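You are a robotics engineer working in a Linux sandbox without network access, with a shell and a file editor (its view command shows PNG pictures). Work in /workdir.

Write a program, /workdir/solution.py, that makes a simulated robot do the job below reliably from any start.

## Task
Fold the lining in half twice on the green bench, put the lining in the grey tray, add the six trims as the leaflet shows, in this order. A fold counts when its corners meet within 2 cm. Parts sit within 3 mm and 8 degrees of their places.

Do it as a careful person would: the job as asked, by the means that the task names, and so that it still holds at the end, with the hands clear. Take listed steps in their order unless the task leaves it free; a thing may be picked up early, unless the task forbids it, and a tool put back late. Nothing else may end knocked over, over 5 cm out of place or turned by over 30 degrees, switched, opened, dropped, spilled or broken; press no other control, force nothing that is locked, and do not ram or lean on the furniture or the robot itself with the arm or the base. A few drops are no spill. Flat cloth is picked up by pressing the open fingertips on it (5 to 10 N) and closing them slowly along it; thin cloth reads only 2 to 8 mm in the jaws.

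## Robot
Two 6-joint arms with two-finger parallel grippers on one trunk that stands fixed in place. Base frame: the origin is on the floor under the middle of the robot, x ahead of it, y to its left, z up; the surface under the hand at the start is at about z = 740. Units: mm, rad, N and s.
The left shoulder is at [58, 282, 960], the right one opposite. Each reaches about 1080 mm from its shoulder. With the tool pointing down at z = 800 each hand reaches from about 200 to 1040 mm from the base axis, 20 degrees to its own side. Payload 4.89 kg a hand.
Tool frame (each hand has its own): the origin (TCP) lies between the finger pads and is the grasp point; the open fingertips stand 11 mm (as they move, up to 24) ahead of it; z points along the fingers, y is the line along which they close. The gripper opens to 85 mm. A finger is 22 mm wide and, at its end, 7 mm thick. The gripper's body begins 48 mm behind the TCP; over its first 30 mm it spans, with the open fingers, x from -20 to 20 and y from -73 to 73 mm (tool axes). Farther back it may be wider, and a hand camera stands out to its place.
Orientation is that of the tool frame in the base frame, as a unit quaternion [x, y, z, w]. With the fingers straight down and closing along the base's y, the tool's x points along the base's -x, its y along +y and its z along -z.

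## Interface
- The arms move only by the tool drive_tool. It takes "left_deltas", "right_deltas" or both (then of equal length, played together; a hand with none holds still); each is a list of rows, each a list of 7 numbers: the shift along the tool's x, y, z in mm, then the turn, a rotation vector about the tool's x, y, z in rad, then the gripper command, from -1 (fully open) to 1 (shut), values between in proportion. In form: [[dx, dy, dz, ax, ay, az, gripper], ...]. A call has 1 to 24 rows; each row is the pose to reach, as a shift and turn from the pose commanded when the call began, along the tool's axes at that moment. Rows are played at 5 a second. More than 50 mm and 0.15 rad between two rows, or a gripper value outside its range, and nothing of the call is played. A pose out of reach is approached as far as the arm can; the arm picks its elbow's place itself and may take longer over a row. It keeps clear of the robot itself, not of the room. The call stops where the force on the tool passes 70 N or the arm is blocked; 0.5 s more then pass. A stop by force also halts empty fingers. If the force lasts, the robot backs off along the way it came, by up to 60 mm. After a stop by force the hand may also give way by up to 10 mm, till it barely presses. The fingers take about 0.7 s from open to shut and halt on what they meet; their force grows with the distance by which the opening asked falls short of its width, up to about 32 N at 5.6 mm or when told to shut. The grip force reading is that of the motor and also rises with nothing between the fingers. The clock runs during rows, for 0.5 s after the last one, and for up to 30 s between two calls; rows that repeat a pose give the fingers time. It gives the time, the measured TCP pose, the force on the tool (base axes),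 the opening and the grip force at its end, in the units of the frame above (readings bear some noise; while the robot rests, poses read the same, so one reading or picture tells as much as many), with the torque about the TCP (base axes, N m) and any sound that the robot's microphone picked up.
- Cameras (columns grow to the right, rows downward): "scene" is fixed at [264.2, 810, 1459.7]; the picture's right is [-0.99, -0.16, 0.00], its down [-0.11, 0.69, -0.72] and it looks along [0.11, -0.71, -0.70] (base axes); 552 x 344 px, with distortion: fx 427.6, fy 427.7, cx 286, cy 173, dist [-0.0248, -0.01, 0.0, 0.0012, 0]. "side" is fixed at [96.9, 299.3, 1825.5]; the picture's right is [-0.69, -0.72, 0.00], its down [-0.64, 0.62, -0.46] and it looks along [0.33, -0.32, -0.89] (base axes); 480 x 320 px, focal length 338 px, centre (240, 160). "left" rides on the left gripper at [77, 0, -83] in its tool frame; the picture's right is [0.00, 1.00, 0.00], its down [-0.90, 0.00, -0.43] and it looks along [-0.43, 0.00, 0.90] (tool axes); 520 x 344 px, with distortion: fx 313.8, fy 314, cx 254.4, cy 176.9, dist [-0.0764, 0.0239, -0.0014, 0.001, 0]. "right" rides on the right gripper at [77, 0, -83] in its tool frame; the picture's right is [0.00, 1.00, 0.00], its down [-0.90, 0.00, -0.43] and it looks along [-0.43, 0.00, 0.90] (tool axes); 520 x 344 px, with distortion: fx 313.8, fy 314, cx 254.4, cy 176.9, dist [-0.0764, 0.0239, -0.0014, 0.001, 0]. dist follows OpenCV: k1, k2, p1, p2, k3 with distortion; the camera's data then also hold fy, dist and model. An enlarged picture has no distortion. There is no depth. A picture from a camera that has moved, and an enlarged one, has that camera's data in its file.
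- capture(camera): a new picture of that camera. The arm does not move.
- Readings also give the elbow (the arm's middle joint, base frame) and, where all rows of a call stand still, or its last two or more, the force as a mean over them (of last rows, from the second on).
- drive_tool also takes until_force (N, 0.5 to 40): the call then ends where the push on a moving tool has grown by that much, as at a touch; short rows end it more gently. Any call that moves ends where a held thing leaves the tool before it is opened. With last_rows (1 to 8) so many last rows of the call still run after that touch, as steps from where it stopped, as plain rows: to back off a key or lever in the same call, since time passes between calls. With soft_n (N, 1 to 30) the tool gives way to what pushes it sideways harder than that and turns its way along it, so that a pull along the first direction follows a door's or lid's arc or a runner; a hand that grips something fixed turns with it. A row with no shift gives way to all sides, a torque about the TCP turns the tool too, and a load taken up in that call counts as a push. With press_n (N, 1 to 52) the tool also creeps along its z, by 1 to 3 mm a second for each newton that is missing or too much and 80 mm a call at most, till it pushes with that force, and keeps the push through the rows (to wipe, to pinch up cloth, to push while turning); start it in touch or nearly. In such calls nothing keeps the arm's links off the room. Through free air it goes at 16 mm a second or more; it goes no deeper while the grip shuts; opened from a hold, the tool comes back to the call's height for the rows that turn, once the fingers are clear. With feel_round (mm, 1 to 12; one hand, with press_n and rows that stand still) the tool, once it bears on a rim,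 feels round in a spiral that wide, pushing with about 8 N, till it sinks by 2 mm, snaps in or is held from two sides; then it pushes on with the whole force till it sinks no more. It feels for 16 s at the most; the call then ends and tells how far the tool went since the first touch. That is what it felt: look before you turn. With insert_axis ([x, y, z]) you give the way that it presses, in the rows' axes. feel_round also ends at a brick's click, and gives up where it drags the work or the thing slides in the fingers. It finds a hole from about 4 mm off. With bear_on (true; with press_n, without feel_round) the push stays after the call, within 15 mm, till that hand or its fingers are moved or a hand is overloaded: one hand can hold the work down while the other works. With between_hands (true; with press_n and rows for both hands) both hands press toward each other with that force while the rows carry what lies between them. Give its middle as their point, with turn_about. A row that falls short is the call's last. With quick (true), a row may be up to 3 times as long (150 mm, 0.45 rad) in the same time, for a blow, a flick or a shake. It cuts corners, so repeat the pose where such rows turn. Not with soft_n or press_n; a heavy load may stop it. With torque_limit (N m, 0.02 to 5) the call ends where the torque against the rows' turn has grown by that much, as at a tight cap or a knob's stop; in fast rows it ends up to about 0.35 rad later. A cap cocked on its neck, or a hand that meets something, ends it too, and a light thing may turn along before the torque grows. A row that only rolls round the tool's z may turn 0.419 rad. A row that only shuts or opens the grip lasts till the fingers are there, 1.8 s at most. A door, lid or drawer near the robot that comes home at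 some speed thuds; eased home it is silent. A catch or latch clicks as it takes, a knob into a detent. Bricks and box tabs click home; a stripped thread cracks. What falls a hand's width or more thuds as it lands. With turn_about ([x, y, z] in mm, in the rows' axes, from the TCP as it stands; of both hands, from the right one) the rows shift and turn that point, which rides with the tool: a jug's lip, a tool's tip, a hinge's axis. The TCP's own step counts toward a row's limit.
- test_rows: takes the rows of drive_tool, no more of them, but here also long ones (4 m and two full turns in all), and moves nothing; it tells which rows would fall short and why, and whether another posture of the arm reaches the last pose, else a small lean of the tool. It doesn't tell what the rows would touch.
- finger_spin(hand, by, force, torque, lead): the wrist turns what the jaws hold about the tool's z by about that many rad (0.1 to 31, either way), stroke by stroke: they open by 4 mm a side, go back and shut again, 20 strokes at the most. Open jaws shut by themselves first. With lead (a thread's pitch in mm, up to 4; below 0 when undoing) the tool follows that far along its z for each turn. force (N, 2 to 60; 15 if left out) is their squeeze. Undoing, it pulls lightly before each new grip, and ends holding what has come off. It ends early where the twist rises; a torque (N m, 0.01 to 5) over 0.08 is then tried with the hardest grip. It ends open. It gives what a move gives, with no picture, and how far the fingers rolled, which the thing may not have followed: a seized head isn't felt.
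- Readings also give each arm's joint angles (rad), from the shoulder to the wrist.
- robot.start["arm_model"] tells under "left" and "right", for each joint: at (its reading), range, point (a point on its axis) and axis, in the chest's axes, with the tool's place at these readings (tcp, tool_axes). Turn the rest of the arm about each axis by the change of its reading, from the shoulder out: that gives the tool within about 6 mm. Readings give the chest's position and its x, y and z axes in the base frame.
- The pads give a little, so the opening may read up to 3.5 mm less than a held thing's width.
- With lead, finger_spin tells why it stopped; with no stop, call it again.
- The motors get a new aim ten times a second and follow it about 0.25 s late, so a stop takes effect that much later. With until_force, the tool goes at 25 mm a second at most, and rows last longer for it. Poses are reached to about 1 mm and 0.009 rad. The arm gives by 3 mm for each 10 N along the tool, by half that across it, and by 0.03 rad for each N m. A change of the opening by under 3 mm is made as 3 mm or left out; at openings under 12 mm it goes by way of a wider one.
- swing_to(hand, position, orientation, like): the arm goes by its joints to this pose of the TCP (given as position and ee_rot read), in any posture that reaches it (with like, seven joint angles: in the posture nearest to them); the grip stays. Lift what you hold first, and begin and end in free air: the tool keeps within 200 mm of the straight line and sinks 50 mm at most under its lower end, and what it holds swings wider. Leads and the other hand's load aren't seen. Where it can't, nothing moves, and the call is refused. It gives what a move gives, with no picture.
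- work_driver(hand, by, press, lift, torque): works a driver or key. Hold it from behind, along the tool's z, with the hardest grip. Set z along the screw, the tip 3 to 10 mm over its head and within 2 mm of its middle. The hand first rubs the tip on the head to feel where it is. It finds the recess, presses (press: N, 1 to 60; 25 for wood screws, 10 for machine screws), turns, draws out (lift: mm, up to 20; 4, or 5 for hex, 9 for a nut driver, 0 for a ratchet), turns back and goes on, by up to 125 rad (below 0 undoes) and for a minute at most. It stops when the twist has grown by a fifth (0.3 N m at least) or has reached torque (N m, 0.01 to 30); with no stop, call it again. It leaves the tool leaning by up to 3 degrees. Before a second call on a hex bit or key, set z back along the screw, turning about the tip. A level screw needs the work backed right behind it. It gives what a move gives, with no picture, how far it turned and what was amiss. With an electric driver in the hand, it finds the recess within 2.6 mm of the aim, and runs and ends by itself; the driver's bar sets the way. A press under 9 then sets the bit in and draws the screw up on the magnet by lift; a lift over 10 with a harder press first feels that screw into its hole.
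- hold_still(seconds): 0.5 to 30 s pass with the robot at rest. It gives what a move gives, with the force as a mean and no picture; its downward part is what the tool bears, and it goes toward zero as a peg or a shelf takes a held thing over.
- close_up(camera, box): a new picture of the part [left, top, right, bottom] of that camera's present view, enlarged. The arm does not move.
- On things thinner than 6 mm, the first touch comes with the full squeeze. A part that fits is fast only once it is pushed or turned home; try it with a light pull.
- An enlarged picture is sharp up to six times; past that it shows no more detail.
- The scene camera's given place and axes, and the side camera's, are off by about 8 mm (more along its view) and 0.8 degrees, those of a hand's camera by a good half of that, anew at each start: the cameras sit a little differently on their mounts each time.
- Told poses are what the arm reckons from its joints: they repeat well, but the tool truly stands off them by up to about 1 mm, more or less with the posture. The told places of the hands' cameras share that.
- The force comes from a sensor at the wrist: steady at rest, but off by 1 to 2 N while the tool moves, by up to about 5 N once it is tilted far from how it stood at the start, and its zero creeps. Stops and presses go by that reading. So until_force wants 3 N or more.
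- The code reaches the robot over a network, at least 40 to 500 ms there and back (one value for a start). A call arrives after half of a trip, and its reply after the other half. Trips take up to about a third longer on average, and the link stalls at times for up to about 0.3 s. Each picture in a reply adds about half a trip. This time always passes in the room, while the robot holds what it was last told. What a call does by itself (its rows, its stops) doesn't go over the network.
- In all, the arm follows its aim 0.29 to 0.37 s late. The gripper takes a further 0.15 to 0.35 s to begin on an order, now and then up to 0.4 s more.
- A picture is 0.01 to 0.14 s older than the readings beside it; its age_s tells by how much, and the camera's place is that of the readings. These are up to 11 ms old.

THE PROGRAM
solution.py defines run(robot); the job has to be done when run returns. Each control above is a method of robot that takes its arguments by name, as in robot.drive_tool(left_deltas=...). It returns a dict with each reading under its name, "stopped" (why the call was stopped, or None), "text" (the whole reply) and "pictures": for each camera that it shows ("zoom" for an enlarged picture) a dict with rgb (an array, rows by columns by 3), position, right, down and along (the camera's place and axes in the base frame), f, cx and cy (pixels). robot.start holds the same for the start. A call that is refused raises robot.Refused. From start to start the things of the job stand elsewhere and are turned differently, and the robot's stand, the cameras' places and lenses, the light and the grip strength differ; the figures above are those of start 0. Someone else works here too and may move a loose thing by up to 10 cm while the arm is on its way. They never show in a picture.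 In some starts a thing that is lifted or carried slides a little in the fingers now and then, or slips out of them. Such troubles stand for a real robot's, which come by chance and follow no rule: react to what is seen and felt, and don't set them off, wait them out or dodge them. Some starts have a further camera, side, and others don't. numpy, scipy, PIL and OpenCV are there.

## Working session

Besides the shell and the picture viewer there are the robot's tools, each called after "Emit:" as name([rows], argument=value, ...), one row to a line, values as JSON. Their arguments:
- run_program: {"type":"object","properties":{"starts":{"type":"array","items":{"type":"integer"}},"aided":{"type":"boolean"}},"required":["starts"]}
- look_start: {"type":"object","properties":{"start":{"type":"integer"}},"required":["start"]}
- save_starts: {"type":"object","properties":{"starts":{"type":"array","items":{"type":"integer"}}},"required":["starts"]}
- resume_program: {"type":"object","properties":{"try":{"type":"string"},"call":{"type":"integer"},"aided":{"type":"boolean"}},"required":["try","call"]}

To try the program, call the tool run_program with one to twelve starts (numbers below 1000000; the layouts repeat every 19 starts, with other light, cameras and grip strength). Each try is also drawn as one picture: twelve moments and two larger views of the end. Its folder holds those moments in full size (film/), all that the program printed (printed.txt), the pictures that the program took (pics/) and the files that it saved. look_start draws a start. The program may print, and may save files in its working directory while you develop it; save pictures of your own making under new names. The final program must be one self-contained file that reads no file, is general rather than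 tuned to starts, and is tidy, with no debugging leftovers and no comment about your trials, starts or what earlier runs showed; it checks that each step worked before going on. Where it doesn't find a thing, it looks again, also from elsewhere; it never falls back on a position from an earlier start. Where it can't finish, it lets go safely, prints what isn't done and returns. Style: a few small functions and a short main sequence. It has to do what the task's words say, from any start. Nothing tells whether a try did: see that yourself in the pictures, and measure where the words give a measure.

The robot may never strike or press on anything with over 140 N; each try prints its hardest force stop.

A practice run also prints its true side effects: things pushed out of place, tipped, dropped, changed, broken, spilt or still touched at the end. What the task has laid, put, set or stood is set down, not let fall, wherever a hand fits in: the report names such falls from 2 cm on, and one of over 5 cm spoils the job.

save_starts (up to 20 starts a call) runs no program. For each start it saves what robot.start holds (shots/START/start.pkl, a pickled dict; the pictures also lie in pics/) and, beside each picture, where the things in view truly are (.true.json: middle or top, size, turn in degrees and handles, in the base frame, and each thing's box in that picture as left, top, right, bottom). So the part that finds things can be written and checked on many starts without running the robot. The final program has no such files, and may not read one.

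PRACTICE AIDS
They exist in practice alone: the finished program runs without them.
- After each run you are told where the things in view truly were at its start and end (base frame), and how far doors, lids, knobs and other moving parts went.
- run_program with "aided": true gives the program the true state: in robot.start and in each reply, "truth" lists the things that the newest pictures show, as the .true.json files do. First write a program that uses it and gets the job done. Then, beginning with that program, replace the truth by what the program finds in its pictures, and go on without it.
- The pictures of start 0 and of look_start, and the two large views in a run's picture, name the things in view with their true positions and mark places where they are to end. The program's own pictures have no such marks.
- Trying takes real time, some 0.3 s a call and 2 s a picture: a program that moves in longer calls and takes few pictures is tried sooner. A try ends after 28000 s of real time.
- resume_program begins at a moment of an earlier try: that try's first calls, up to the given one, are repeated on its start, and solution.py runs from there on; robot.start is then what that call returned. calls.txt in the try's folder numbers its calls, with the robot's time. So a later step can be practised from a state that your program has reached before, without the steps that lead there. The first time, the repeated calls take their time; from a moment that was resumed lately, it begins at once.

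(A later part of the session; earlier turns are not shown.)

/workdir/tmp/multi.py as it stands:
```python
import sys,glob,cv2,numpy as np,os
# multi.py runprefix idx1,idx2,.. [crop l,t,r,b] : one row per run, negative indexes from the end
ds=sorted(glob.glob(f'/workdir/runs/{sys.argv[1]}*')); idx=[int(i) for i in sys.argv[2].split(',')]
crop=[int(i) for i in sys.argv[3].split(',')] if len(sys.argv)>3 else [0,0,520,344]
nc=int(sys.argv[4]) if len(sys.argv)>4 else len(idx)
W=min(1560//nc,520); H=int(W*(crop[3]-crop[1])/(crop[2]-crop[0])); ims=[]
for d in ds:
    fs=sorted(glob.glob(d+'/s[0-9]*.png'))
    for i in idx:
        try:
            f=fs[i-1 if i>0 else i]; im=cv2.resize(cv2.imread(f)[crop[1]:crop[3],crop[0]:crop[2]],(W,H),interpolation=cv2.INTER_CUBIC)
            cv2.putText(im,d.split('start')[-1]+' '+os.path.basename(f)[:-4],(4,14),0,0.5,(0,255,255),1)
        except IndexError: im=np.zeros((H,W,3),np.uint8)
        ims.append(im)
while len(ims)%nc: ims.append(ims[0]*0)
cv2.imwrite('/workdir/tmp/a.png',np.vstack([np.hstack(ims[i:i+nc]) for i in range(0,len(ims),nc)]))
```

Emit:
run_program(starts=[0,19,38,57,76,95,114,133], aided=true)

```text
start 0: the program ran to its end; ended at 145 s after 60 calls; force stops 0; side effects: none; picture: runs/020_start0/film.png
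truly, at the start (base frame, mm): lining middle [407.0, -355.0, 753.0], its own corners [[380.0, -401.0, 741.0], [317.0, -346.0, 741.0], [361.0, -203.0, 741.0], [522.0, -417.0, 741.0]], 38% lying open; green bench top [620.0, 125.0, 740.0], turned 90.0 degrees; grey tray top [360.0, 170.0, 746.0], turned -90.0 degrees; small webbing roll middle [540.0, 433.0, 761.0], turned -9.0 degrees; small thread cone middle [466.0, 446.0, 788.0], turned -84.0 degrees; zip tape roll middle [418.0, 368.0, 764.0], turned -84.0 degrees; wound bobbin middle [406.0, 421.0, 755.0], turned 35.0 degrees; wound bobbin middle [357.0, 361.0, 755.0], turned -50.0 degrees; strap buckle middle [247.0, 392.0, 755.0], turned 75.0 degrees; tray leaflet middle [690.0, -10.0, 873.0], turned -90.0 degrees; grey tray middle [420.0, 170.0, 774.0], turned -90.0 degrees; trims board middle [400.0, 401.0, 747.0], turned -84.0 degrees; roll of pouch cloth middle [854.0, -400.0, 782.0], turned -180.0 degrees
truly, at the end (base frame, mm): lining middle [319.0, -113.0, 743.0], its own corners [[241.0, -186.0, 741.0], [248.0, -181.0, 741.0], [252.0, -179.0, 757.0], [245.0, -188.0, 758.0]], 26% lying open; green bench top [620.0, 125.0, 740.0], turned 90.0 degrees; grey tray top [360.0, 170.0, 746.0], turned -90.0 degrees; small webbing roll middle [540.0, 433.0, 761.0], turned -9.0 degrees; small thread cone middle [466.0, 446.0, 788.0], turned -84.0 degrees; zip tape roll middle [418.0, 368.0, 764.0], turned -84.0 degrees; wound bobbin middle [406.0, 421.0, 755.0], turned 35.0 degrees; wound bobbin middle [357.0, 361.0, 755.0], turned -50.0 degrees; strap buckle middle [247.0, 392.0, 755.0], turned 75.0 degrees; trims board middle [400.0, 401.0, 747.0], turned -84.0 degrees; grey tray middle [420.0, 170.0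, 774.0], turned -90.0 degrees; tray leaflet middle [690.0, -10.0, 873.0], turned -90.0 degrees

start 19: the program crashed; ended at 84 s after 30 calls; force stops 0; side effects: none; picture: runs/020_start19/film.png
truly, at the start (base frame, mm): lining middle [407.0, -355.0, 753.0], its own corners [[380.0, -401.0, 741.0], [317.0, -346.0, 741.0], [362.0, -203.0, 741.0], [522.0, -416.0, 741.0]], 38% lying open; green bench top [620.0, 125.0, 740.0], turned 90.0 degrees; grey tray top [360.0, 170.0, 746.0], turned -90.0 degrees; small webbing roll middle [540.0, 433.0, 761.0], turned -9.0 degrees; small thread cone middle [465.0, 446.0, 788.0], turned -84.0 degrees; zip tape roll middle [418.0, 368.0, 764.0], turned -84.0 degrees; wound bobbin middle [406.0, 421.0, 755.0], turned 35.0 degrees; wound bobbin middle [357.0, 361.0, 755.0], turned -50.0 degrees; strap buckle middle [247.0, 392.0, 755.0], turned 75.0 degrees; tray leaflet middle [690.0, -10.0, 873.0], turned -90.0 degrees; trims board middle [399.0, 401.0, 747.0], turned -84.0 degrees; grey tray middle [420.0, 170.0, 774.0], turned -90.0 degrees; roll of pouch cloth middle [854.0, -400.0, 782.0], turned -180.0 degrees
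truly, at the end (base frame, mm): lining middle [413.0, -167.0, 741.0], its own corners [[260.0, -325.0, 741.0], [263.0, -16.0, 741.0], [567.0, -20.0, 741.0], [565.0, -314.0, 741.0]], 96% lying open; green bench top [620.0, 125.0, 740.0], turned 90.0 degrees; grey tray top [360.0, 170.0, 746.0], turned -90.0 degrees; small webbing roll middle [540.0, 433.0, 761.0], turned -9.0 degrees; small thread cone middle [465.0, 446.0, 788.0], turned -84.0 degrees; zip tape roll middle [418.0, 368.0, 764.0], turned -84.0 degrees; wound bobbin middle [406.0, 421.0, 755.0], turned 35.0 degrees; wound bobbin middle [357.0, 361.0, 755.0], turned -50.0 degrees; strap buckle middle [247.0, 392.0, 755.0], turned 75.0 degrees; tray leaflet middle [690.0, -10.0, 873.0], turned -90.0 degrees; grey tray middle [420.0, 170.0, 774.0], turned -90.0 degrees; roll of pouch cloth middle [854.0, -400.0, 782.0], turned -180.0 degrees
Traceback (most recent call last):
  File "solution.py", line 736, in run
    L = to_strip(rig, site, v['direct'], np.array([400., -50.]))
  File "solution.py", line 716, in to_strip
    if not pinch2(rig, G, 42): release(rig, HANDS); raise Failed('pinch')
                                                    ^^^^^^^^^^^^^^^^^^^^^
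<run_path>.Failed: pinch

start 38: the program ran to its end; ended at 141 s after 61 calls; force stops 0; side effects: none; picture: runs/020_start38/film.png
truly, at the start (base frame, mm): lining middle [407.0, -355.0, 753.0], its own corners [[380.0, -401.0, 741.0], [317.0, -346.0, 741.0], [361.0, -203.0, 741.0], [522.0, -417.0, 741.0]], 38% lying open; green bench top [620.0, 125.0, 740.0], turned 90.0 degrees; grey tray top [360.0, 170.0, 746.0], turned -90.0 degrees; small webbing roll middle [540.0, 433.0, 761.0], turned -9.0 degrees; small thread cone middle [466.0, 446.0, 788.0], turned -84.0 degrees; zip tape roll middle [418.0, 368.0, 764.0], turned -84.0 degrees; wound bobbin middle [406.0, 421.0, 755.0], turned 35.0 degrees; wound bobbin middle [357.0, 361.0, 755.0], turned -50.0 degrees; strap buckle middle [247.0, 392.0, 755.0], turned 75.0 degrees; grey tray middle [420.0, 170.0, 774.0], turned -90.0 degrees; tray leaflet middle [690.0, -10.0, 873.0], turned -90.0 degrees; trims board middle [400.0, 401.0, 747.0], turned -84.0 degrees
truly, at the end (base frame, mm): lining middle [308.0, -123.0, 745.0], its own corners [[232.0, -182.0, 741.0], [251.0, -175.0, 765.0], [220.0, -194.0, 749.0], [234.0, -188.0, 741.0]], 25% lying open; green bench top [620.0, 125.0, 740.0], turned 90.0 degrees; grey tray top [360.0, 170.0, 746.0], turned -90.0 degrees; small webbing roll middle [540.0, 433.0, 761.0], turned -9.0 degrees; small thread cone middle [466.0, 446.0, 788.0], turned -84.0 degrees; zip tape roll middle [418.0, 368.0, 764.0], turned -84.0 degrees; wound bobbin middle [406.0, 421.0, 755.0], turned 35.0 degrees; wound bobbin middle [357.0, 361.0, 755.0], turned -50.0 degrees; strap buckle middle [247.0, 392.0, 755.0], turned 75.0 degrees;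 trims board middle [400.0, 401.0, 747.0], turned -84.0 degrees; grey tray middle [420.0, 170.0, 774.0], turned -90.0 degrees; tray leaflet middle [690.0, -10.0, 873.0], turned -90.0 degrees

start 57: the program ran to its end; ended at 148 s after 61 calls; force stops 0; side effects: none; picture: runs/020_start57/film.png
truly, at the start (base frame, mm): lining middle [407.0, -355.0, 753.0], its own corners [[380.0, -401.0, 741.0], [317.0, -346.0, 741.0], [361.0, -203.0, 741.0], [522.0, -417.0, 741.0]], 38% lying open; green bench top [620.0, 125.0, 740.0], turned 90.0 degrees; grey tray top [360.0, 170.0, 746.0], turned -90.0 degrees; small webbing roll middle [540.0, 433.0, 761.0], turned -9.0 degrees; small thread cone middle [466.0, 446.0, 788.0], turned -84.0 degrees; zip tape roll middle [418.0, 368.0, 764.0], turned -84.0 degrees; wound bobbin middle [406.0, 421.0, 755.0], turned 35.0 degrees; wound bobbin middle [357.0, 361.0, 755.0], turned -50.0 degrees; strap buckle middle [247.0, 392.0, 755.0], turned 75.0 degrees; grey tray middle [420.0, 170.0, 774.0], turned -90.0 degrees; tray leaflet middle [690.0, -10.0, 873.0], turned -90.0 degrees; trims board middle [400.0, 401.0, 747.0], turned -84.0 degrees; roll of pouch cloth middle [854.0, -400.0, 782.0], turned -180.0 degrees
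truly, at the end (base frame, mm): lining middle [312.0, -113.0, 745.0], its own corners [[249.0, -189.0, 741.0], [266.0, -183.0, 759.0], [238.0, -197.0, 748.0], [252.0, -198.0, 741.0]], 27% lying open; green bench top [620.0, 125.0, 740.0], turned 90.0 degrees; grey tray top [360.0, 170.0, 746.0], turned -90.0 degrees; small webbing roll middle [540.0, 433.0, 761.0], turned -9.0 degrees; small thread cone middle [466.0, 446.0, 788.0], turned -84.0 degrees; zip tape roll middle [418.0, 368.0, 764.0], turned -84.0 degrees; wound bobbin middle [406.0, 421.0, 755.0], turned 35.0 degrees; wound bobbin middle [357.0, 361.0, 755.0], turned -50.0 degrees; strap buckle middle [247.0, 392.0, 755.0], turned 75.0 degrees; trims board middle [400.0, 401.0, 747.0], turned -84.0 degrees; grey tray middle [420.0, 170.0, 774.0], turned -90.0 degrees; tray leaflet middle [690.0, -10.0, 873.0], turned -90.0 degrees

start 76: the program ran to its end; ended at 156 s after 61 calls; force stops 0; side effects: none; picture: runs/020_start76/film.png
truly, at the start (base frame, mm): lining middle [407.0, -355.0, 753.0], its own corners [[380.0, -401.0, 741.0], [317.0, -346.0, 741.0], [361.0, -203.0, 741.0], [522.0, -417.0, 741.0]], 38% lying open; green bench top [620.0, 125.0, 740.0], turned 90.0 degrees; grey tray top [360.0, 170.0, 746.0], turned -90.0 degrees; small webbing roll middle [540.0, 433.0, 761.0], turned -9.0 degrees; small thread cone middle [466.0, 446.0, 788.0], turned -84.0 degrees; zip tape roll middle [418.0, 368.0, 764.0], turned -84.0 degrees; wound bobbin middle [406.0, 421.0, 755.0], turned 35.0 degrees; wound bobbin middle [357.0, 361.0, 755.0], turned -50.0 degrees; strap buckle middle [247.0, 392.0, 755.0], turned 75.0 degrees; tray leaflet middle [690.0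, -10.0, 873.0], turned -90.0 degrees; grey tray middle [420.0, 170.0, 774.0], turned -90.0 degrees; trims board middle [400.0, 401.0, 747.0], turned -84.0 degrees; roll of pouch cloth middle [854.0, -400.0, 782.0], turned -180.0 degrees
truly, at the end (base frame, mm): lining middle [346.0, -126.0, 745.0], its own corners [[239.0, -180.0, 741.0], [502.0, -203.0, 745.0], [239.0, -195.0, 744.0], [242.0, -187.0, 741.0]], 35% lying open; green bench top [620.0, 125.0, 740.0], turned 90.0 degrees; grey tray top [360.0, 170.0, 746.0], turned -90.0 degrees; small webbing roll middle [540.0, 433.0, 761.0], turned -9.0 degrees; small thread cone middle [466.0, 446.0, 788.0], turned -84.0 degrees; zip tape roll middle [418.0, 368.0, 764.0], turned -84.0 degrees; wound bobbin middle [406.0, 421.0, 755.0], turned 35.0 degrees; wound bobbin middle [357.0, 361.0, 755.0], turned -50.0 degrees; strap buckle middle [247.0, 392.0, 755.0], turned 75.0 degrees; trims board middle [400.0, 401.0, 747.0], turned -84.0 degrees; grey tray middle [420.0, 170.0, 774.0], turned -90.0 degrees; tray leaflet middle [690.0, -10.0, 873.0], turned -90.0 degrees

start 95: the program ran to its end; ended at 165 s after 64 calls; force stops 0; side effects: none; picture: runs/020_start95/film.png
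truly, at the start (base frame, mm): lining middle [407.0, -355.0, 753.0], its own corners [[380.0, -401.0, 741.0], [317.0, -346.0, 741.0], [361.0, -203.0, 741.0], [522.0, -417.0, 741.0]], 38% lying open; green bench top [620.0, 125.0, 740.0], turned 90.0 degrees; grey tray top [360.0, 170.0, 746.0], turned -90.0 degrees; small webbing roll middle [540.0, 433.0, 761.0], turned -9.0 degrees; small thread cone middle [466.0, 446.0, 788.0], turned -84.0 degrees; zip tape roll middle [418.0, 368.0, 764.0], turned -84.0 degrees; wound bobbin middle [406.0, 421.0, 755.0], turned 35.0 degrees; wound bobbin middle [357.0, 361.0, 755.0], turned -50.0 degrees; strap buckle middle [247.0, 392.0, 755.0], turned 75.0 degrees; tray leaflet middle [690.0, -10.0, 873.0], turned -90.0 degrees; grey tray middle [420.0, 170.0, 774.0], turned -90.0 degrees; trims board middle [400.0, 401.0, 747.0], turned -84.0 degrees
truly, at the end (base frame, mm): lining middle [322.0, -107.0, 745.0], its own corners [[248.0, -185.0, 742.0], [364.0, -94.0, 760.0], [252.0, -183.0, 759.0], [260.0, -196.0, 741.0]], 26% lying open; green bench top [620.0, 125.0, 740.0], turned 90.0 degrees; grey tray top [360.0, 170.0, 746.0], turned -90.0 degrees; small webbing roll middle [540.0, 433.0, 761.0], turned -9.0 degrees; small thread cone middle [466.0, 446.0, 788.0], turned -84.0 degrees; zip tape roll middle [418.0, 368.0, 764.0], turned -84.0 degrees; wound bobbin middle [406.0, 421.0, 755.0], turned 35.0 degrees; wound bobbin middle [357.0, 361.0, 755.0], turned -50.0 degrees; strap buckle middle [247.0, 392.0, 755.0], turned 75.0 degrees; trims board middle [400.0, 401.0, 747.0], turned -84.0 degrees; grey tray middle [420.0, 170.0, 774.0], turned -90.0 degrees; tray leaflet middle [690.0, -10.0, 873.0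], turned -90.0 degrees

start 114: the program crashed; ended at 87 s after 30 calls; force stops 0; side effects: none; picture: runs/020_start114/film.png
truly, at the start (base frame, mm): lining middle [407.0, -355.0, 753.0], its own corners [[380.0, -401.0, 741.0], [317.0, -346.0, 741.0], [361.0, -203.0, 741.0], [522.0, -417.0, 741.0]], 38% lying open; green bench top [620.0, 125.0, 740.0], turned 90.0 degrees; grey tray top [360.0, 170.0, 746.0], turned -90.0 degrees; small webbing roll middle [540.0, 433.0, 761.0], turned -9.0 degrees; small thread cone middle [466.0, 446.0, 788.0], turned -84.0 degrees; zip tape roll middle [418.0, 368.0, 764.0], turned -84.0 degrees; wound bobbin middle [406.0, 421.0, 755.0], turned 35.0 degrees; wound bobbin middle [357.0, 361.0, 755.0], turned -50.0 degrees; strap buckle middle [247.0, 392.0, 755.0], turned 75.0 degrees; tray leaflet middle [690.0, -10.0, 873.0], turned -90.0 degrees; grey tray middle [420.0, 170.0, 774.0], turned -90.0 degrees; trims board middle [400.0, 401.0, 747.0], turned -84.0 degrees; roll of pouch cloth middle [854.0, -400.0, 782.0], turned -180.0 degrees
truly, at the end (base frame, mm): lining middle [414.0, -167.0, 741.0], its own corners [[260.0, -321.0, 741.0], [265.0, -14.0, 741.0], [571.0, -26.0, 741.0], [564.0, -312.0, 742.0]], 94% lying open; green bench top [620.0, 125.0, 740.0], turned 90.0 degrees; grey tray top [360.0, 170.0, 746.0], turned -90.0 degrees; small webbing roll middle [540.0, 433.0, 761.0], turned -9.0 degrees; small thread cone middle [466.0, 446.0, 788.0], turned -84.0 degrees; zip tape roll middle [418.0, 368.0, 764.0], turned -84.0 degrees; wound bobbin middle [406.0, 421.0, 755.0], turned 35.0 degrees; wound bobbin middle [357.0, 361.0, 755.0], turned -50.0 degrees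; strap buckle middle [247.0, 392.0, 755.0], turned 75.0 degrees; tray leaflet middle [690.0, -10.0, 873.0], turned -90.0 degrees; grey tray middle [420.0, 170.0, 774.0], turned -90.0 degrees; roll of pouch cloth middle [854.0, -400.0, 782.0], turned -180.0 degrees
Traceback (most recent call last):
  File "solution.py", line 736, in run
    L = to_strip(rig, site, v['direct'], np.array([400., -50.]))
  File "solution.py", line 716, in to_strip
    if not pinch2(rig, G, 42): release(rig, HANDS); raise Failed('pinch')
                                                    ^^^^^^^^^^^^^^^^^^^^^
<run_path>.Failed: pinch

start 133: the program crashed; ended at 91 s after 30 calls; force stops 0; side effects: none; picture: runs/020_start133/film.png
truly, at the start (base frame, mm): lining middle [407.0, -355.0, 753.0], its own corners [[380.0, -401.0, 741.0], [317.0, -346.0, 741.0], [361.0, -203.0, 741.0], [522.0, -417.0, 741.0]], 38% lying open; green bench top [620.0, 125.0, 740.0], turned 90.0 degrees; grey tray top [360.0, 170.0, 746.0], turned -90.0 degrees; small webbing roll middle [540.0, 433.0, 761.0], turned -9.0 degrees; small thread cone middle [466.0, 446.0, 788.0], turned -84.0 degrees; zip tape roll middle [418.0, 368.0, 764.0], turned -84.0 degrees; wound bobbin middle [406.0, 421.0, 755.0], turned 35.0 degrees; wound bobbin middle [357.0, 361.0, 755.0], turned -50.0 degrees; strap buckle middle [247.0, 392.0, 755.0], turned 75.0 degrees; tray leaflet middle [690.0, -10.0, 873.0], turned -90.0 degrees; grey tray middle [420.0, 170.0, 774.0], turned -90.0 degrees; trims board middle [400.0, 401.0, 747.0], turned -84.0 degrees
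truly, at the end (base frame, mm): lining middle [417.0, -165.0, 741.0], its own corners [[261.0, -320.0, 741.0], [268.0, -11.0, 741.0], [574.0, -18.0, 741.0], [569.0, -317.0, 741.0]], 96% lying open; green bench top [620.0, 125.0, 740.0], turned 90.0 degrees; grey tray top [360.0, 170.0, 746.0], turned -90.0 degrees; small webbing roll middle [540.0, 433.0, 761.0], turned -9.0 degrees; small thread cone middle [466.0, 446.0, 788.0], turned -84.0 degrees; zip tape roll middle [418.0, 368.0, 764.0], turned -84.0 degrees; wound bobbin middle [406.0, 421.0, 755.0], turned 35.0 degrees; wound bobbin middle [357.0, 361.0, 755.0], turned -50.0 degrees; strap buckle middle [247.0, 392.0, 755.0], turned 75.0 degrees; tray leaflet middle [690.0, -10.0, 873.0], turned -90.0 degrees; grey tray middle [420.0, 170.0, 774.0], turned -90.0 degrees; roll of pouch cloth middle [854.0, -400.0, 782.0], turned -180.0 degrees
Traceback (most recent call last):
  File "solution.py", line 736, in run
    L = to_strip(rig, site, v['direct'], np.array([400., -50.]))
  File "solution.py", line 716, in to_strip
    if not pinch2(rig, G, 42): release(rig, HANDS); raise Failed('pinch')
                                                    ^^^^^^^^^^^^^^^^^^^^^
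<run_path>.Failed: pinch
```

```bash
cd /workdir; tmp/lg 020 'REL|FOLD1|UP' 200 | sed -E "s/'//g; s/sides.*//; s/out of reach, approached as far as the arm can//" ; python3 tmp/multi.py 020 3,4,5,6,7,-1 0,0,520,344 6
```

```text
== 020_start0
VARIANT 6 {direct: 1, D: 36, tilt: 0, hs: 13, F: 10}
FOLD1 [[243, -185, 741], [249, -181, 741], [563, -179, 741], [555, -191, 743]] 
REL press 45.961580468514896 [ 547.7 -166.4 762.2] [-0.04, 0.3, 0.05] [-1.2 -1. 10.7]
REL gaps 8.4 4.1
UP [[247, -186, 741], [253, -182, 741], [516, -180, 781], [522, -189, 782]] 
REL DOWN [[-22, -3, -6], [-16, 2, -6], [16, 5, 5], [22, -4, 7]] at [ 264 -184 747] spread 45
REL OPEN [[-6, -2, -8], [1, 2, -8], [5, 4, 7], [0, -4, 9]] at [ 247 -183 749] spread 20
 !call 51 drive_tool [] stopped=None ["left hand : row 8 (row 8: the arm would meet the robots body; short by 7.0 mm and 0.0 rad)", "right hand out of re
REL SWEPT [[-4, -2, -7], [2, 2, -7], [4, 4, 6], [-2, -4, 7]] at [ 245 -183 748] spread 18
REL FOLD2 [[-5, -2, -8], [1, 2, -8], [5, 4, 7], [-1, -4, 8]] at [ 246 -183 749] spread 20
== 020_start114
VARIANT 5 {direct: 1, D: 40, tilt: -1.5, hs: 9, F: 7}
 !call 27 drive_tool [(press_n, 7)] stopped=stopped in row 4 (right hand): the held thing left the tool; the commanded []
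== 020_start133
VARIANT 7 {direct: 1, D: 36, tilt: -1.5, hs: 7, F: 10}
== 020_start19
VARIANT 4 {direct: 1, D: 40, tilt: 0, hs: 5, F: 7}
== 020_start38
VARIANT 0 {direct: 0, D: 40, tilt: 0, hs: 5, F: 7}
FOLD1 [[243, -181, 741], [553, -152, 741], [557, -188, 741], [246, -185, 741]] 
REL press 47.245285842734994 [ 537.7 -139.1 763.2] [-0.07, 0.19, 0.06] [-0.8 -0.8 8.9]
REL gaps 0.0 3.0
UP [[248, -183, 741], [518, -162, 774], [510, -180, 785], [251, -187, 741]] 
REL DOWN [[-21, 2, -5], [24, 9, -1], [16, -8, 11], [-19, -3, -5]] at [ 266 -184 746] spread 46
REL OPEN [[-9, 3, -7], [28, 10, 10], [-12, -12, 4], [-7, -2, -7]] at [ 254 -185 748] spread 47
 !call 52 drive_tool [] stopped=None ["left hand : row 8 (row 8: the arm would meet the robots body; short by 7.0 mm and 0.0 rad)", "left hand out of rea
REL SWEPT [[-3, 2, -7], [18, 10, 13], [-14, -9, 2], [-1, -3, -7]] at [ 235 -184 748] spread 40
REL FOLD2 [[-2, 2, -8], [16, 9, 16], [-14, -9, 0], [0, -3, -8]] at [ 234 -184 749] spread 39
== 020_start57
VARIANT 2 {direct: 0, D: 44, tilt: 0, hs: 13, F: 10}
FOLD1 [[246, -183, 743], [557, -179, 741], [559, -188, 741], [246, -189, 742]] 
REL press 50.963911364083415 [ 540.1 -165.7 761.9] [-0.03, 0.42, 0.02] [-0.5 -0.8 11. ]
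REL gaps 2.0 8.2
UP [[248, -185, 744], [512, -178, 777], [510, -189, 793], [251, -191, 742]] 
REL DOWN [[-22, 0, -6], [23, 9, -3], [18, -2, 16], [-19, -7, -7]] at [ 271 -189 749] spread 45
REL OPEN [[-5, 2, -6], [23, 9, 12], [-16, -5, 0], [-2, -6, -6]] at [ 254 -191 747] spread 44
 !call 52 drive_tool [] stopped=None ["left hand : row 9 (row 9: the arm would meet the robots body; short by 7.0 mm and 0.0 rad)", "left hand out of rea
REL SWEPT [[0, 3, -5], [10, 8, 8], [-11, -5, 1], [2, -6, -5]] at [ 249 -192 746] spread 26
REL FOLD2 [[-2, 2, -6], [14, 8, 11], [-13, -5, 0], [0, -6, -6]] at [ 251 -191 747] spread 33
== 020_start76
VARIANT 3 {direct: 0, D: 44, tilt: -1.5, hs: 7, F: 10}
FOLD1 [[240, -179, 741], [546, -156, 741], [556, -178, 741], [245, -188, 741]] 
REL press 54.40537285679504 [ 534.9 -143.2 760.1] [0.02, 0.17, -0.03] [-0.8 -1.5 14. ]
REL gaps 0.0 11.2
UP [[243, -180, 741], [541, -189, 741], [522, -180, 783], [248, -188, 741]] 
REL DOWN [[-81, 10, -7], [181, -10, 7], [-19, -2, 6], [-79, 3, -7]] at [ 323 -190 748] spread 264
REL OPEN [[-67, 10, -7], [197, -9, 10], [-63, -5, 4], [-65, 3, -7]] at [ 309 -190 748] spread 266
 !call 52 drive_tool [] stopped=None ["left hand : row 8 (row 8: the arm would meet the robots body; short by 8.0 mm and 0.0 rad)", "left hand out of rea
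REL SWEPT [[-65, 11, -2], [196, -11, 2], [-67, -5, 2], [-63, 4, -2]] at [ 304 -191 743] spread 264
REL FOLD2 [[-66, 11, -1], [196, -11, 2], [-66, -3, 1], [-63, 4, -1]] at [ 305 -191 742] spread 264
== 020_start95
VARIANT 1 {direct: 0, D: 40, tilt: -1.5, hs: 9, F: 7}
 !call 27 drive_tool [(press_n, 7)] stopped=stopped in row 9 (right hand): the held thing left the tool; the commanded []
FOLD1 [[244, -182, 743], [555, -180, 741], [559, -182, 741], [245, -185, 742]] 
REL press 47.99193625905955 [ 541.9 -168.2 761.8] [-0.09, 0.3, 0.07] [0.4 0.1 9.2]
REL gaps 2.9 2.4
UP [[248, -183, 743], [553, -159, 745], [511, -184, 784], [261, -193, 742]] 
REL DOWN [[-40, -18, -8], [76, 68, 13], [-7, -20, 2], [-28, -28, -8]] at [ 288 -166 750] spread 147
REL OPEN [[-34, -20, -8], [82, 70, 9], [-25, -18, 8], [-22, -32, -9]] at [ 282 -164 750] spread 149
 !call 52 drive_tool [] stopped=None ["left hand : row 9 (row 9: the arm would meet the robots body; short by 7.0 mm and 0.0 rad)", "left hand out of rea
REL SWEPT [[-31, -20, -8], [84, 70, 10], [-32, -18, 7], [-19, -31, -9]] at [ 279 -164 750] spread 148
REL FOLD2 [[-33, -20, -8], [83, 70, 9], [-29, -18, 8], [-21, -31, -9]] at [ 281 -164 750] spread 148
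```

View /workdir/tmp/a.png

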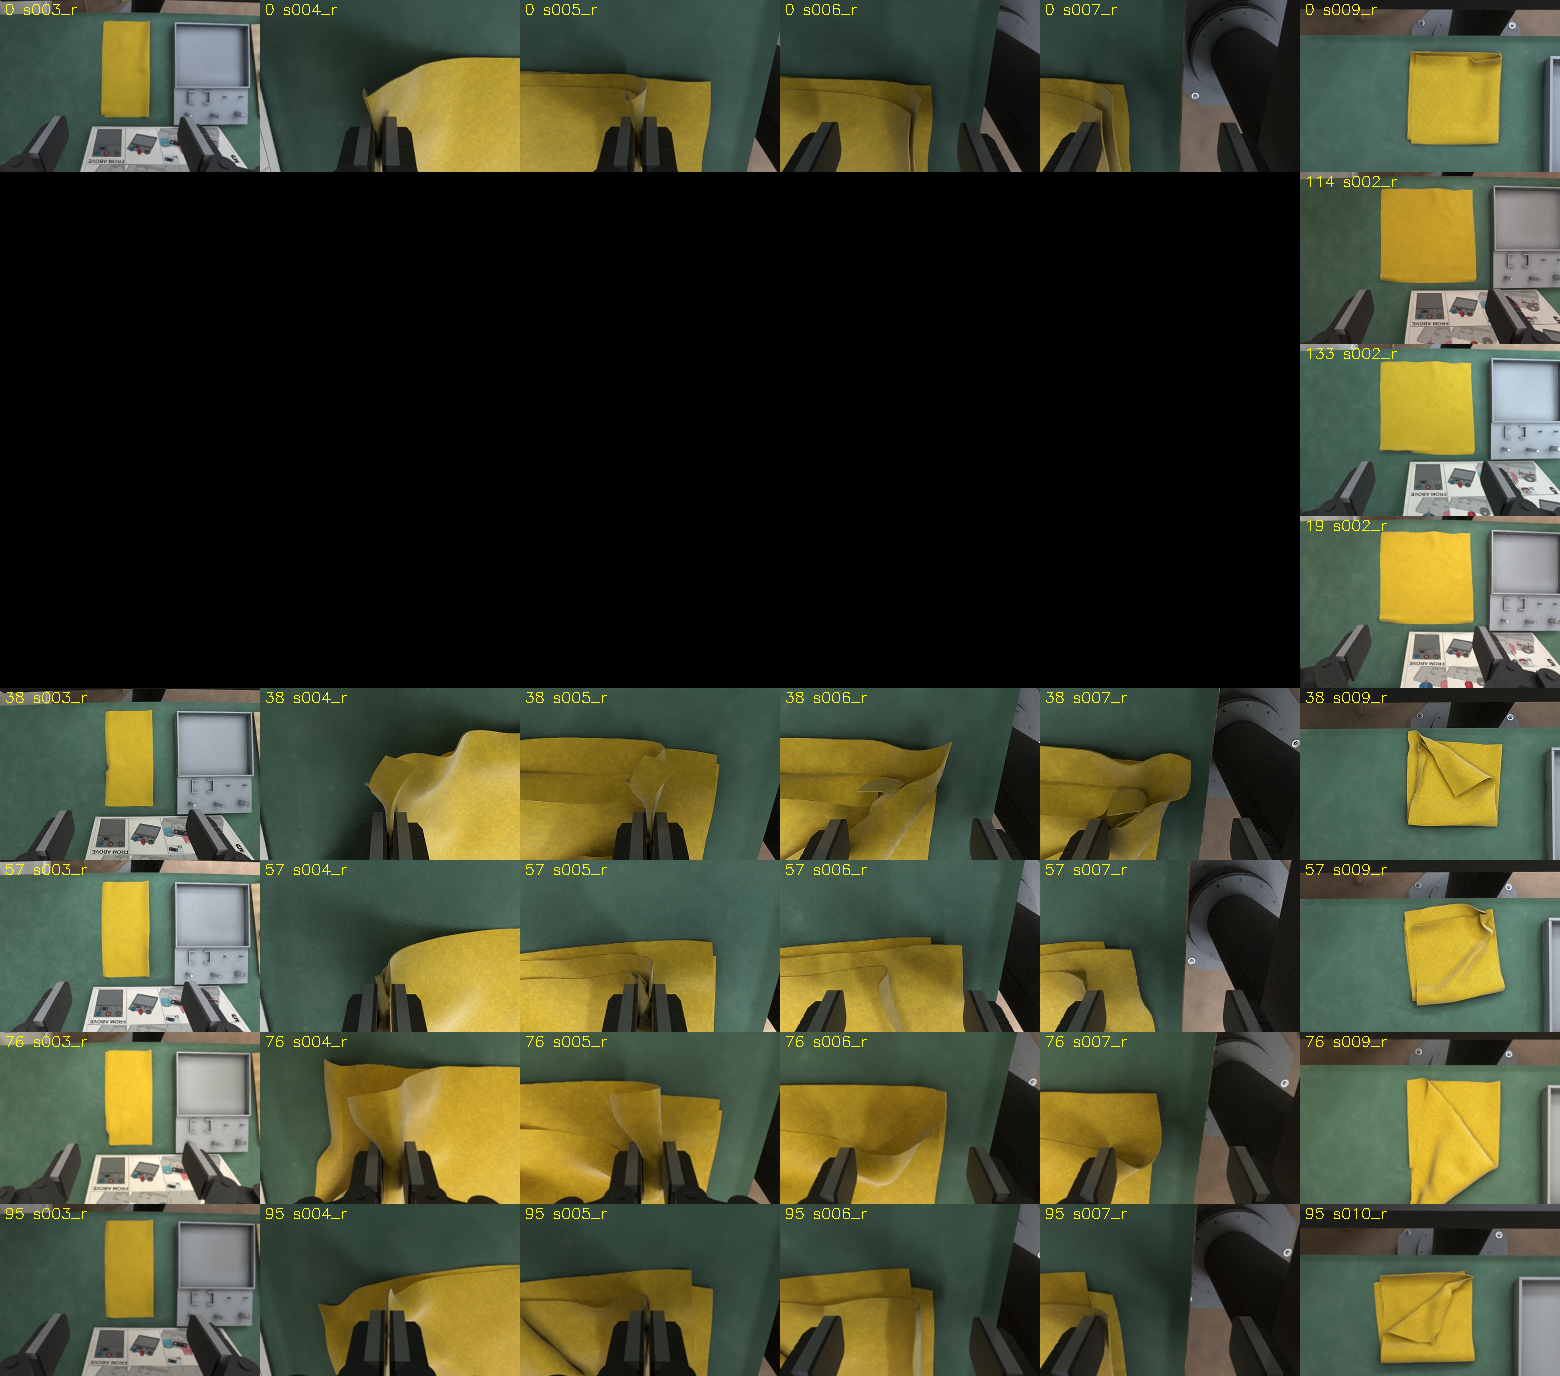

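```bash
cd /workdir; ls; ls dev runs | head -100; cat dev/p1_core.py
```

```text
__pycache__
dev
pics
runs
shots
solution.py
start0
tmp
dev:
base0.py
dbg.py
e1.py
e10.py
e11.py
e12.py
e13.py
e14.py
e15.py
e2.py
e3.py
e4.py
e5.py
e6.py
e7.py
e8.py
e9.py
mk
p1_core.py
p2_clothsee.py
p3_spread.py
t_cal.py
t_cal2.py
t_corn.py
t_tray0.py
x1.py

runs:
002_start0
003_start0
004_start0
004_start2
004_start4
004_start7
005_start0
005_start2
005_start4
005_start7
006_start12
006_start15
006_start17
006_start2
006_start4
006_start6
006_start8
007_start1
007_start3
007_start6
008_start6
009_start0
009_start12
009_start2
009_start7
010_start0
010_start114
010_start133
010_start19
010_start38
010_start57
010_start76
010_start95
011_start0
011_start19
011_start38
011_start57
011_start76
011_start95
012_start0
012_start19
012_start38
012_start57
012_start76
012_start95
013_start0
014_start0
015_start0
016_start0
016_start114
016_start133
016_start19
016_start38
016_start57
016_start76
016_start95
017_start0
017_start114
017_start133
017_start152
017_start171
017_start19
017_start190
017_start209
017_start38
017_start57
017_start76
017_start95
018_start0
018_start114
018_start133
"""Spreads the lining, folds it twice, lays it in the tray and adds the six trims.

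Lengths are in mm, in the base frame. Everything is found with the two hand cameras.
"""
import cv2
import numpy as np
from scipy import ndimage
from scipy.optimize import least_squares
from scipy.spatial.transform import Rotation

HANDS = ('left', 'right')
SHOULDER = {'left': np.array([60., 420.]), 'right': np.array([60., -420.])}
REACH = 880.            # from a shoulder's axis, with the tool pointing down
BENCH = 740.
TRAVEL = 1080.          # tool height that clears everything on the bench
OPEN = 85.
CAMERA_AT = np.array([77., 0., -83.])
CAMERA_AXIS = np.array([-0.4305, 0., 0.9026])
CAMERA_TILT = 25.5


class Failed(Exception):
    """A step could not be done."""


# ---------------------------------------------------------------- geometry

def unit(v):
    return np.asarray(v, float) / np.linalg.norm(v)


def at(xy, z):
    return np.array([xy[0], xy[1], z], float)


def heading(v):
    return np.degrees(np.arctan2(v[1], v[0]))


def bearing(degrees):
    return np.array([np.cos(np.radians(degrees)), np.sin(np.radians(degrees))])


def half_turn(degrees, around=0.):
    """The angle, give or take half turns, that lies nearest to `around`."""
    return (degrees - around + 90) % 180 - 90 + around


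def tool(yaw=0., lean=0.):
    """Tool axes: fingers down, leaning away from the camera's side by `lean`, turned by `yaw`."""
    return Rotation.from_euler('yz', [180 - lean, yaw], degrees=True).as_matrix()


# ---------------------------------------------------------------- cameras

class View:
    """A picture with its camera; `fix` corrects the camera's place on its mount."""

    def __init__(self, picture, fix=np.zeros(6)):
        told = np.array([picture['right'], picture['down'], picture['along']]).T
        self.picture, self.rgb = picture, picture['rgb']
        self.place = picture['position'] + told @ fix[:3]
        self.axes = told @ Rotation.from_rotvec(fix[3:]).as_matrix()
        self.lens = np.array([[picture['f'], 0, picture['cx']],
                              [0, picture.get('fy', picture['f']), picture['cy']], [0, 0, 1]])
        self.dist = np.array(picture.get('dist', np.zeros(5)), float)

    def rays(self, pixels):
        flat = cv2.undistortPoints(np.reshape(pixels, (-1, 1, 2)).astype(float), self.lens, self.dist)[:, 0]
        rays = np.c_[flat, np.ones(len(flat))] @ self.axes.T
        return rays / np.linalg.norm(rays, axis=1, keepdims=True)

    def points(self, pixels, z):
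        rays = self.rays(pixels)
        return self.place + rays * (z - self.place[2]) / rays[:, 2:]

    def pixels(self, points):
        seen = (np.asarray(points, float) - self.place) @ self.axes
        depth = np.maximum(seen[..., 2], 1.)
        x, y = seen[..., 0] / depth, seen[..., 1] / depth
        k1, k2, p1, p2, k3 = self.dist
        r2 = np.minimum(x * x + y * y, 2.)
        gain = 1 + r2 * (k1 + r2 * (k2 + r2 * k3))
        bent = np.stack([x * gain + 2 * p1 * x * y + p2 * (r2 + 2 * x * x),
                         y * gain + 2 * p2 * x * y + p1 * (r2 + 2 * y * y)], -1)
        return bent * np.diag(self.lens)[:2] + self.lens[:2, 2]

    def plan(self, origin, size, z, cell=1.):
        """The picture laid on the level z: rows run along x and columns along y from `origin`."""
        x, y = np.meshgrid(*(o + np.arange(0, s, cell) for o, s in zip(origin, size)), indexing='ij')
        uv = self.pixels(np.stack([x, y, np.full_like(x, z)], -1)).astype(np.float32)
        return cv2.remap(self.rgb, uv[..., 0], uv[..., 1], cv2.INTER_CUBIC)


def feature_tracks(pictures):
    """Rows of (track, picture, column, row) for the features that three pictures or more share."""
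    beside_fingers = np.full(pictures[0]['rgb'].shape[:2], 255, np.uint8)
    beside_fingers[215:, :165] = beside_fingers[215:, 345:] = 0
    sift = cv2.SIFT_create(contrastThreshold=0.02, enable_precise_upscale=True)
    found = [sift.detectAndCompute(cv2.cvtColor(p['rgb'], cv2.COLOR_RGB2GRAY), beside_fingers) for p in pictures]
    tracks = {}
    for i, (spots, marks) in enumerate(found):
        for j, (other_spots, other_marks) in enumerate(found):
            if i != j and min(len(spots), len(other_spots)) > 2:
                for best, second in cv2.BFMatcher().knnMatch(marks, other_marks, 2):
                    if best.distance < 0.75 * second.distance:
                        track = tracks.setdefault((i, best.queryIdx), [(i, *spots[best.queryIdx].pt)])
                        track.append((j, *other_spots[best.trainIdx].pt))
    return np.array([(n, *sight) for n, track in enumerate(tracks.values()) if len(track) > 2 for sight in track])


def mount_error(pictures):
    """The shift and turn of a hand camera that make the rays to shared features meet."""
    scale = np.array([5, 5, 5, .01, .01, .01])

    def misses(x, sights):
        track = sights[:, 0].astype(int)
        rays, places = np.zeros((2, len(sights), 3))
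        for j in np.unique(sights[:, 1]).astype(int):
            view, mine = View(pictures[j], x * scale), sights[:, 1] == j
            rays[mine], places[mine] = view.rays(sights[mine, 2:]), view.place
        across = np.eye(3) - rays[:, :, None] * rays[:, None]
        a, b = np.zeros((track.max() + 1, 3, 3)) + 1e-9 * np.eye(3), np.zeros((track.max() + 1, 3, 1))
        np.add.at(a, track, across)
        np.add.at(b, track, across @ places[:, :, None])
        towards = np.linalg.solve(a, b)[track, :, 0] - places
        return pictures[0]['f'] * np.cross(rays, towards / np.linalg.norm(towards, axis=1, keepdims=True))

    sights, x = feature_tracks(pictures), np.zeros(6)
    for gate in (12, 3, 1.2):
        if len(sights) < 100:
            return None
        kept = sights[~np.isin(sights[:, 0], sights[np.linalg.norm(misses(x, sights), axis=1) > gate, 0])]
        if len(kept) < 100:
            return None
        x = least_squares(lambda v: np.r_[misses(v, kept).ravel(), v], x, loss='soft_l1', f_scale=gate / 4).x
    return x * scale


# ---------------------------------------------------------------- motion

class Rig:
    """The robot, moved by poses in the base frame."""

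    def __init__(self, robot):
        self.robot, self.state = robot, robot.start
        self.opening = {hand: OPEN for hand in HANDS}
        self.fix = {hand: np.zeros(6) for hand in HANDS}

    def place(self, hand):
        return np.array(self.state[hand + '_position'], float)

    def axes(self, hand):
        return Rotation.from_quat(self.state[hand + '_ee_rot']).as_matrix()

    def gap(self, hand):
        return self.state[hand + '_finger_gap']

    def force(self, hand):
        return np.array(self.state[hand + '_wrist_force'], float)

    def drive(self, rows, **options):
        """Plays rows of (shift, turn, opening in mm) for each hand; tells why it stopped, if it did."""
        deltas = {hand + '_deltas': [[*map(float, row[:6]), float(np.clip(1 - 2 * row[6] / OPEN, -1, 1))] for row in r]
                  for hand, r in rows.items()}
        self.state = self.robot.drive_tool(**deltas, **options)
        self.opening.update({hand: r[-1][6] for hand, r in rows.items()})
        return self.state['stopped']

    def follow(self, paths, step=48., **options):
        """Moves each hand through its list of (place, axes), in time with the other."""
        poses = {hand: [(self.place(hand), self.axes(hand))] for hand in paths}
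        for goals in zip(*paths.values()):
            legs = {}
            for hand, (place, axes) in zip(paths, goals):
                start, turned = poses[hand][-1]
                turn = np.zeros(3) if axes is None else Rotation.from_matrix(turned.T @ axes).as_rotvec()
                legs[hand] = start, turned, place - start, turn
            count = int(max(max(np.linalg.norm(shift) / step, np.linalg.norm(turn) / 0.14)
                            for _, _, shift, turn in legs.values())) + 1
            for hand, (start, turned, shift, turn) in legs.items():
                poses[hand] += [(start + shift * k, turned @ Rotation.from_rotvec(turn * k).as_matrix())
                                for k in np.arange(1, count + 1) / count]
        for first in range(0, len(poses[hand]) - 1, 24):
            rows = {}
            for hand, track in poses.items():
                origin, frame = track[first]
                rows[hand] = [[*frame.T @ (place - origin), *Rotation.from_matrix(frame.T @ axes).as_rotvec(),
                               self.opening[hand]] for place, axes in track[first + 1:first + 25]]
            if self.drive(rows, **options):
                break
        return self.state['stopped']

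    def go(self, hand, place, axes=None, **options):
        return self.follow({hand: [(place, axes)]}, **options)

    def grip(self, hands, *openings, **options):
        return self.drive({hand: [[0] * 6 + [opening] for opening in openings] for hand in hands}, **options)

    def wait(self, seconds=0.5):
        self.state = self.robot.hold_still(seconds=seconds)

    def look(self, hand, box=None):
        if box is None:
            return View(self.robot.capture(camera=hand)['pictures'][hand], self.fix[hand])
        return View(self.robot.close_up(camera=hand, box=box)['pictures']['zoom'], self.fix[hand])

    def look_at(self, hand, target, distance, yaw=0., slant=0.):
        """A picture of `target` from that far; the camera's axis is `slant` off the vertical."""
        axes = tool(yaw, slant - CAMERA_TILT)
        self.opening[hand] = OPEN
        self.go(hand, target - axes @ (CAMERA_AXIS * distance + CAMERA_AT), axes)
        self.wait()
        return self.look(hand)
```

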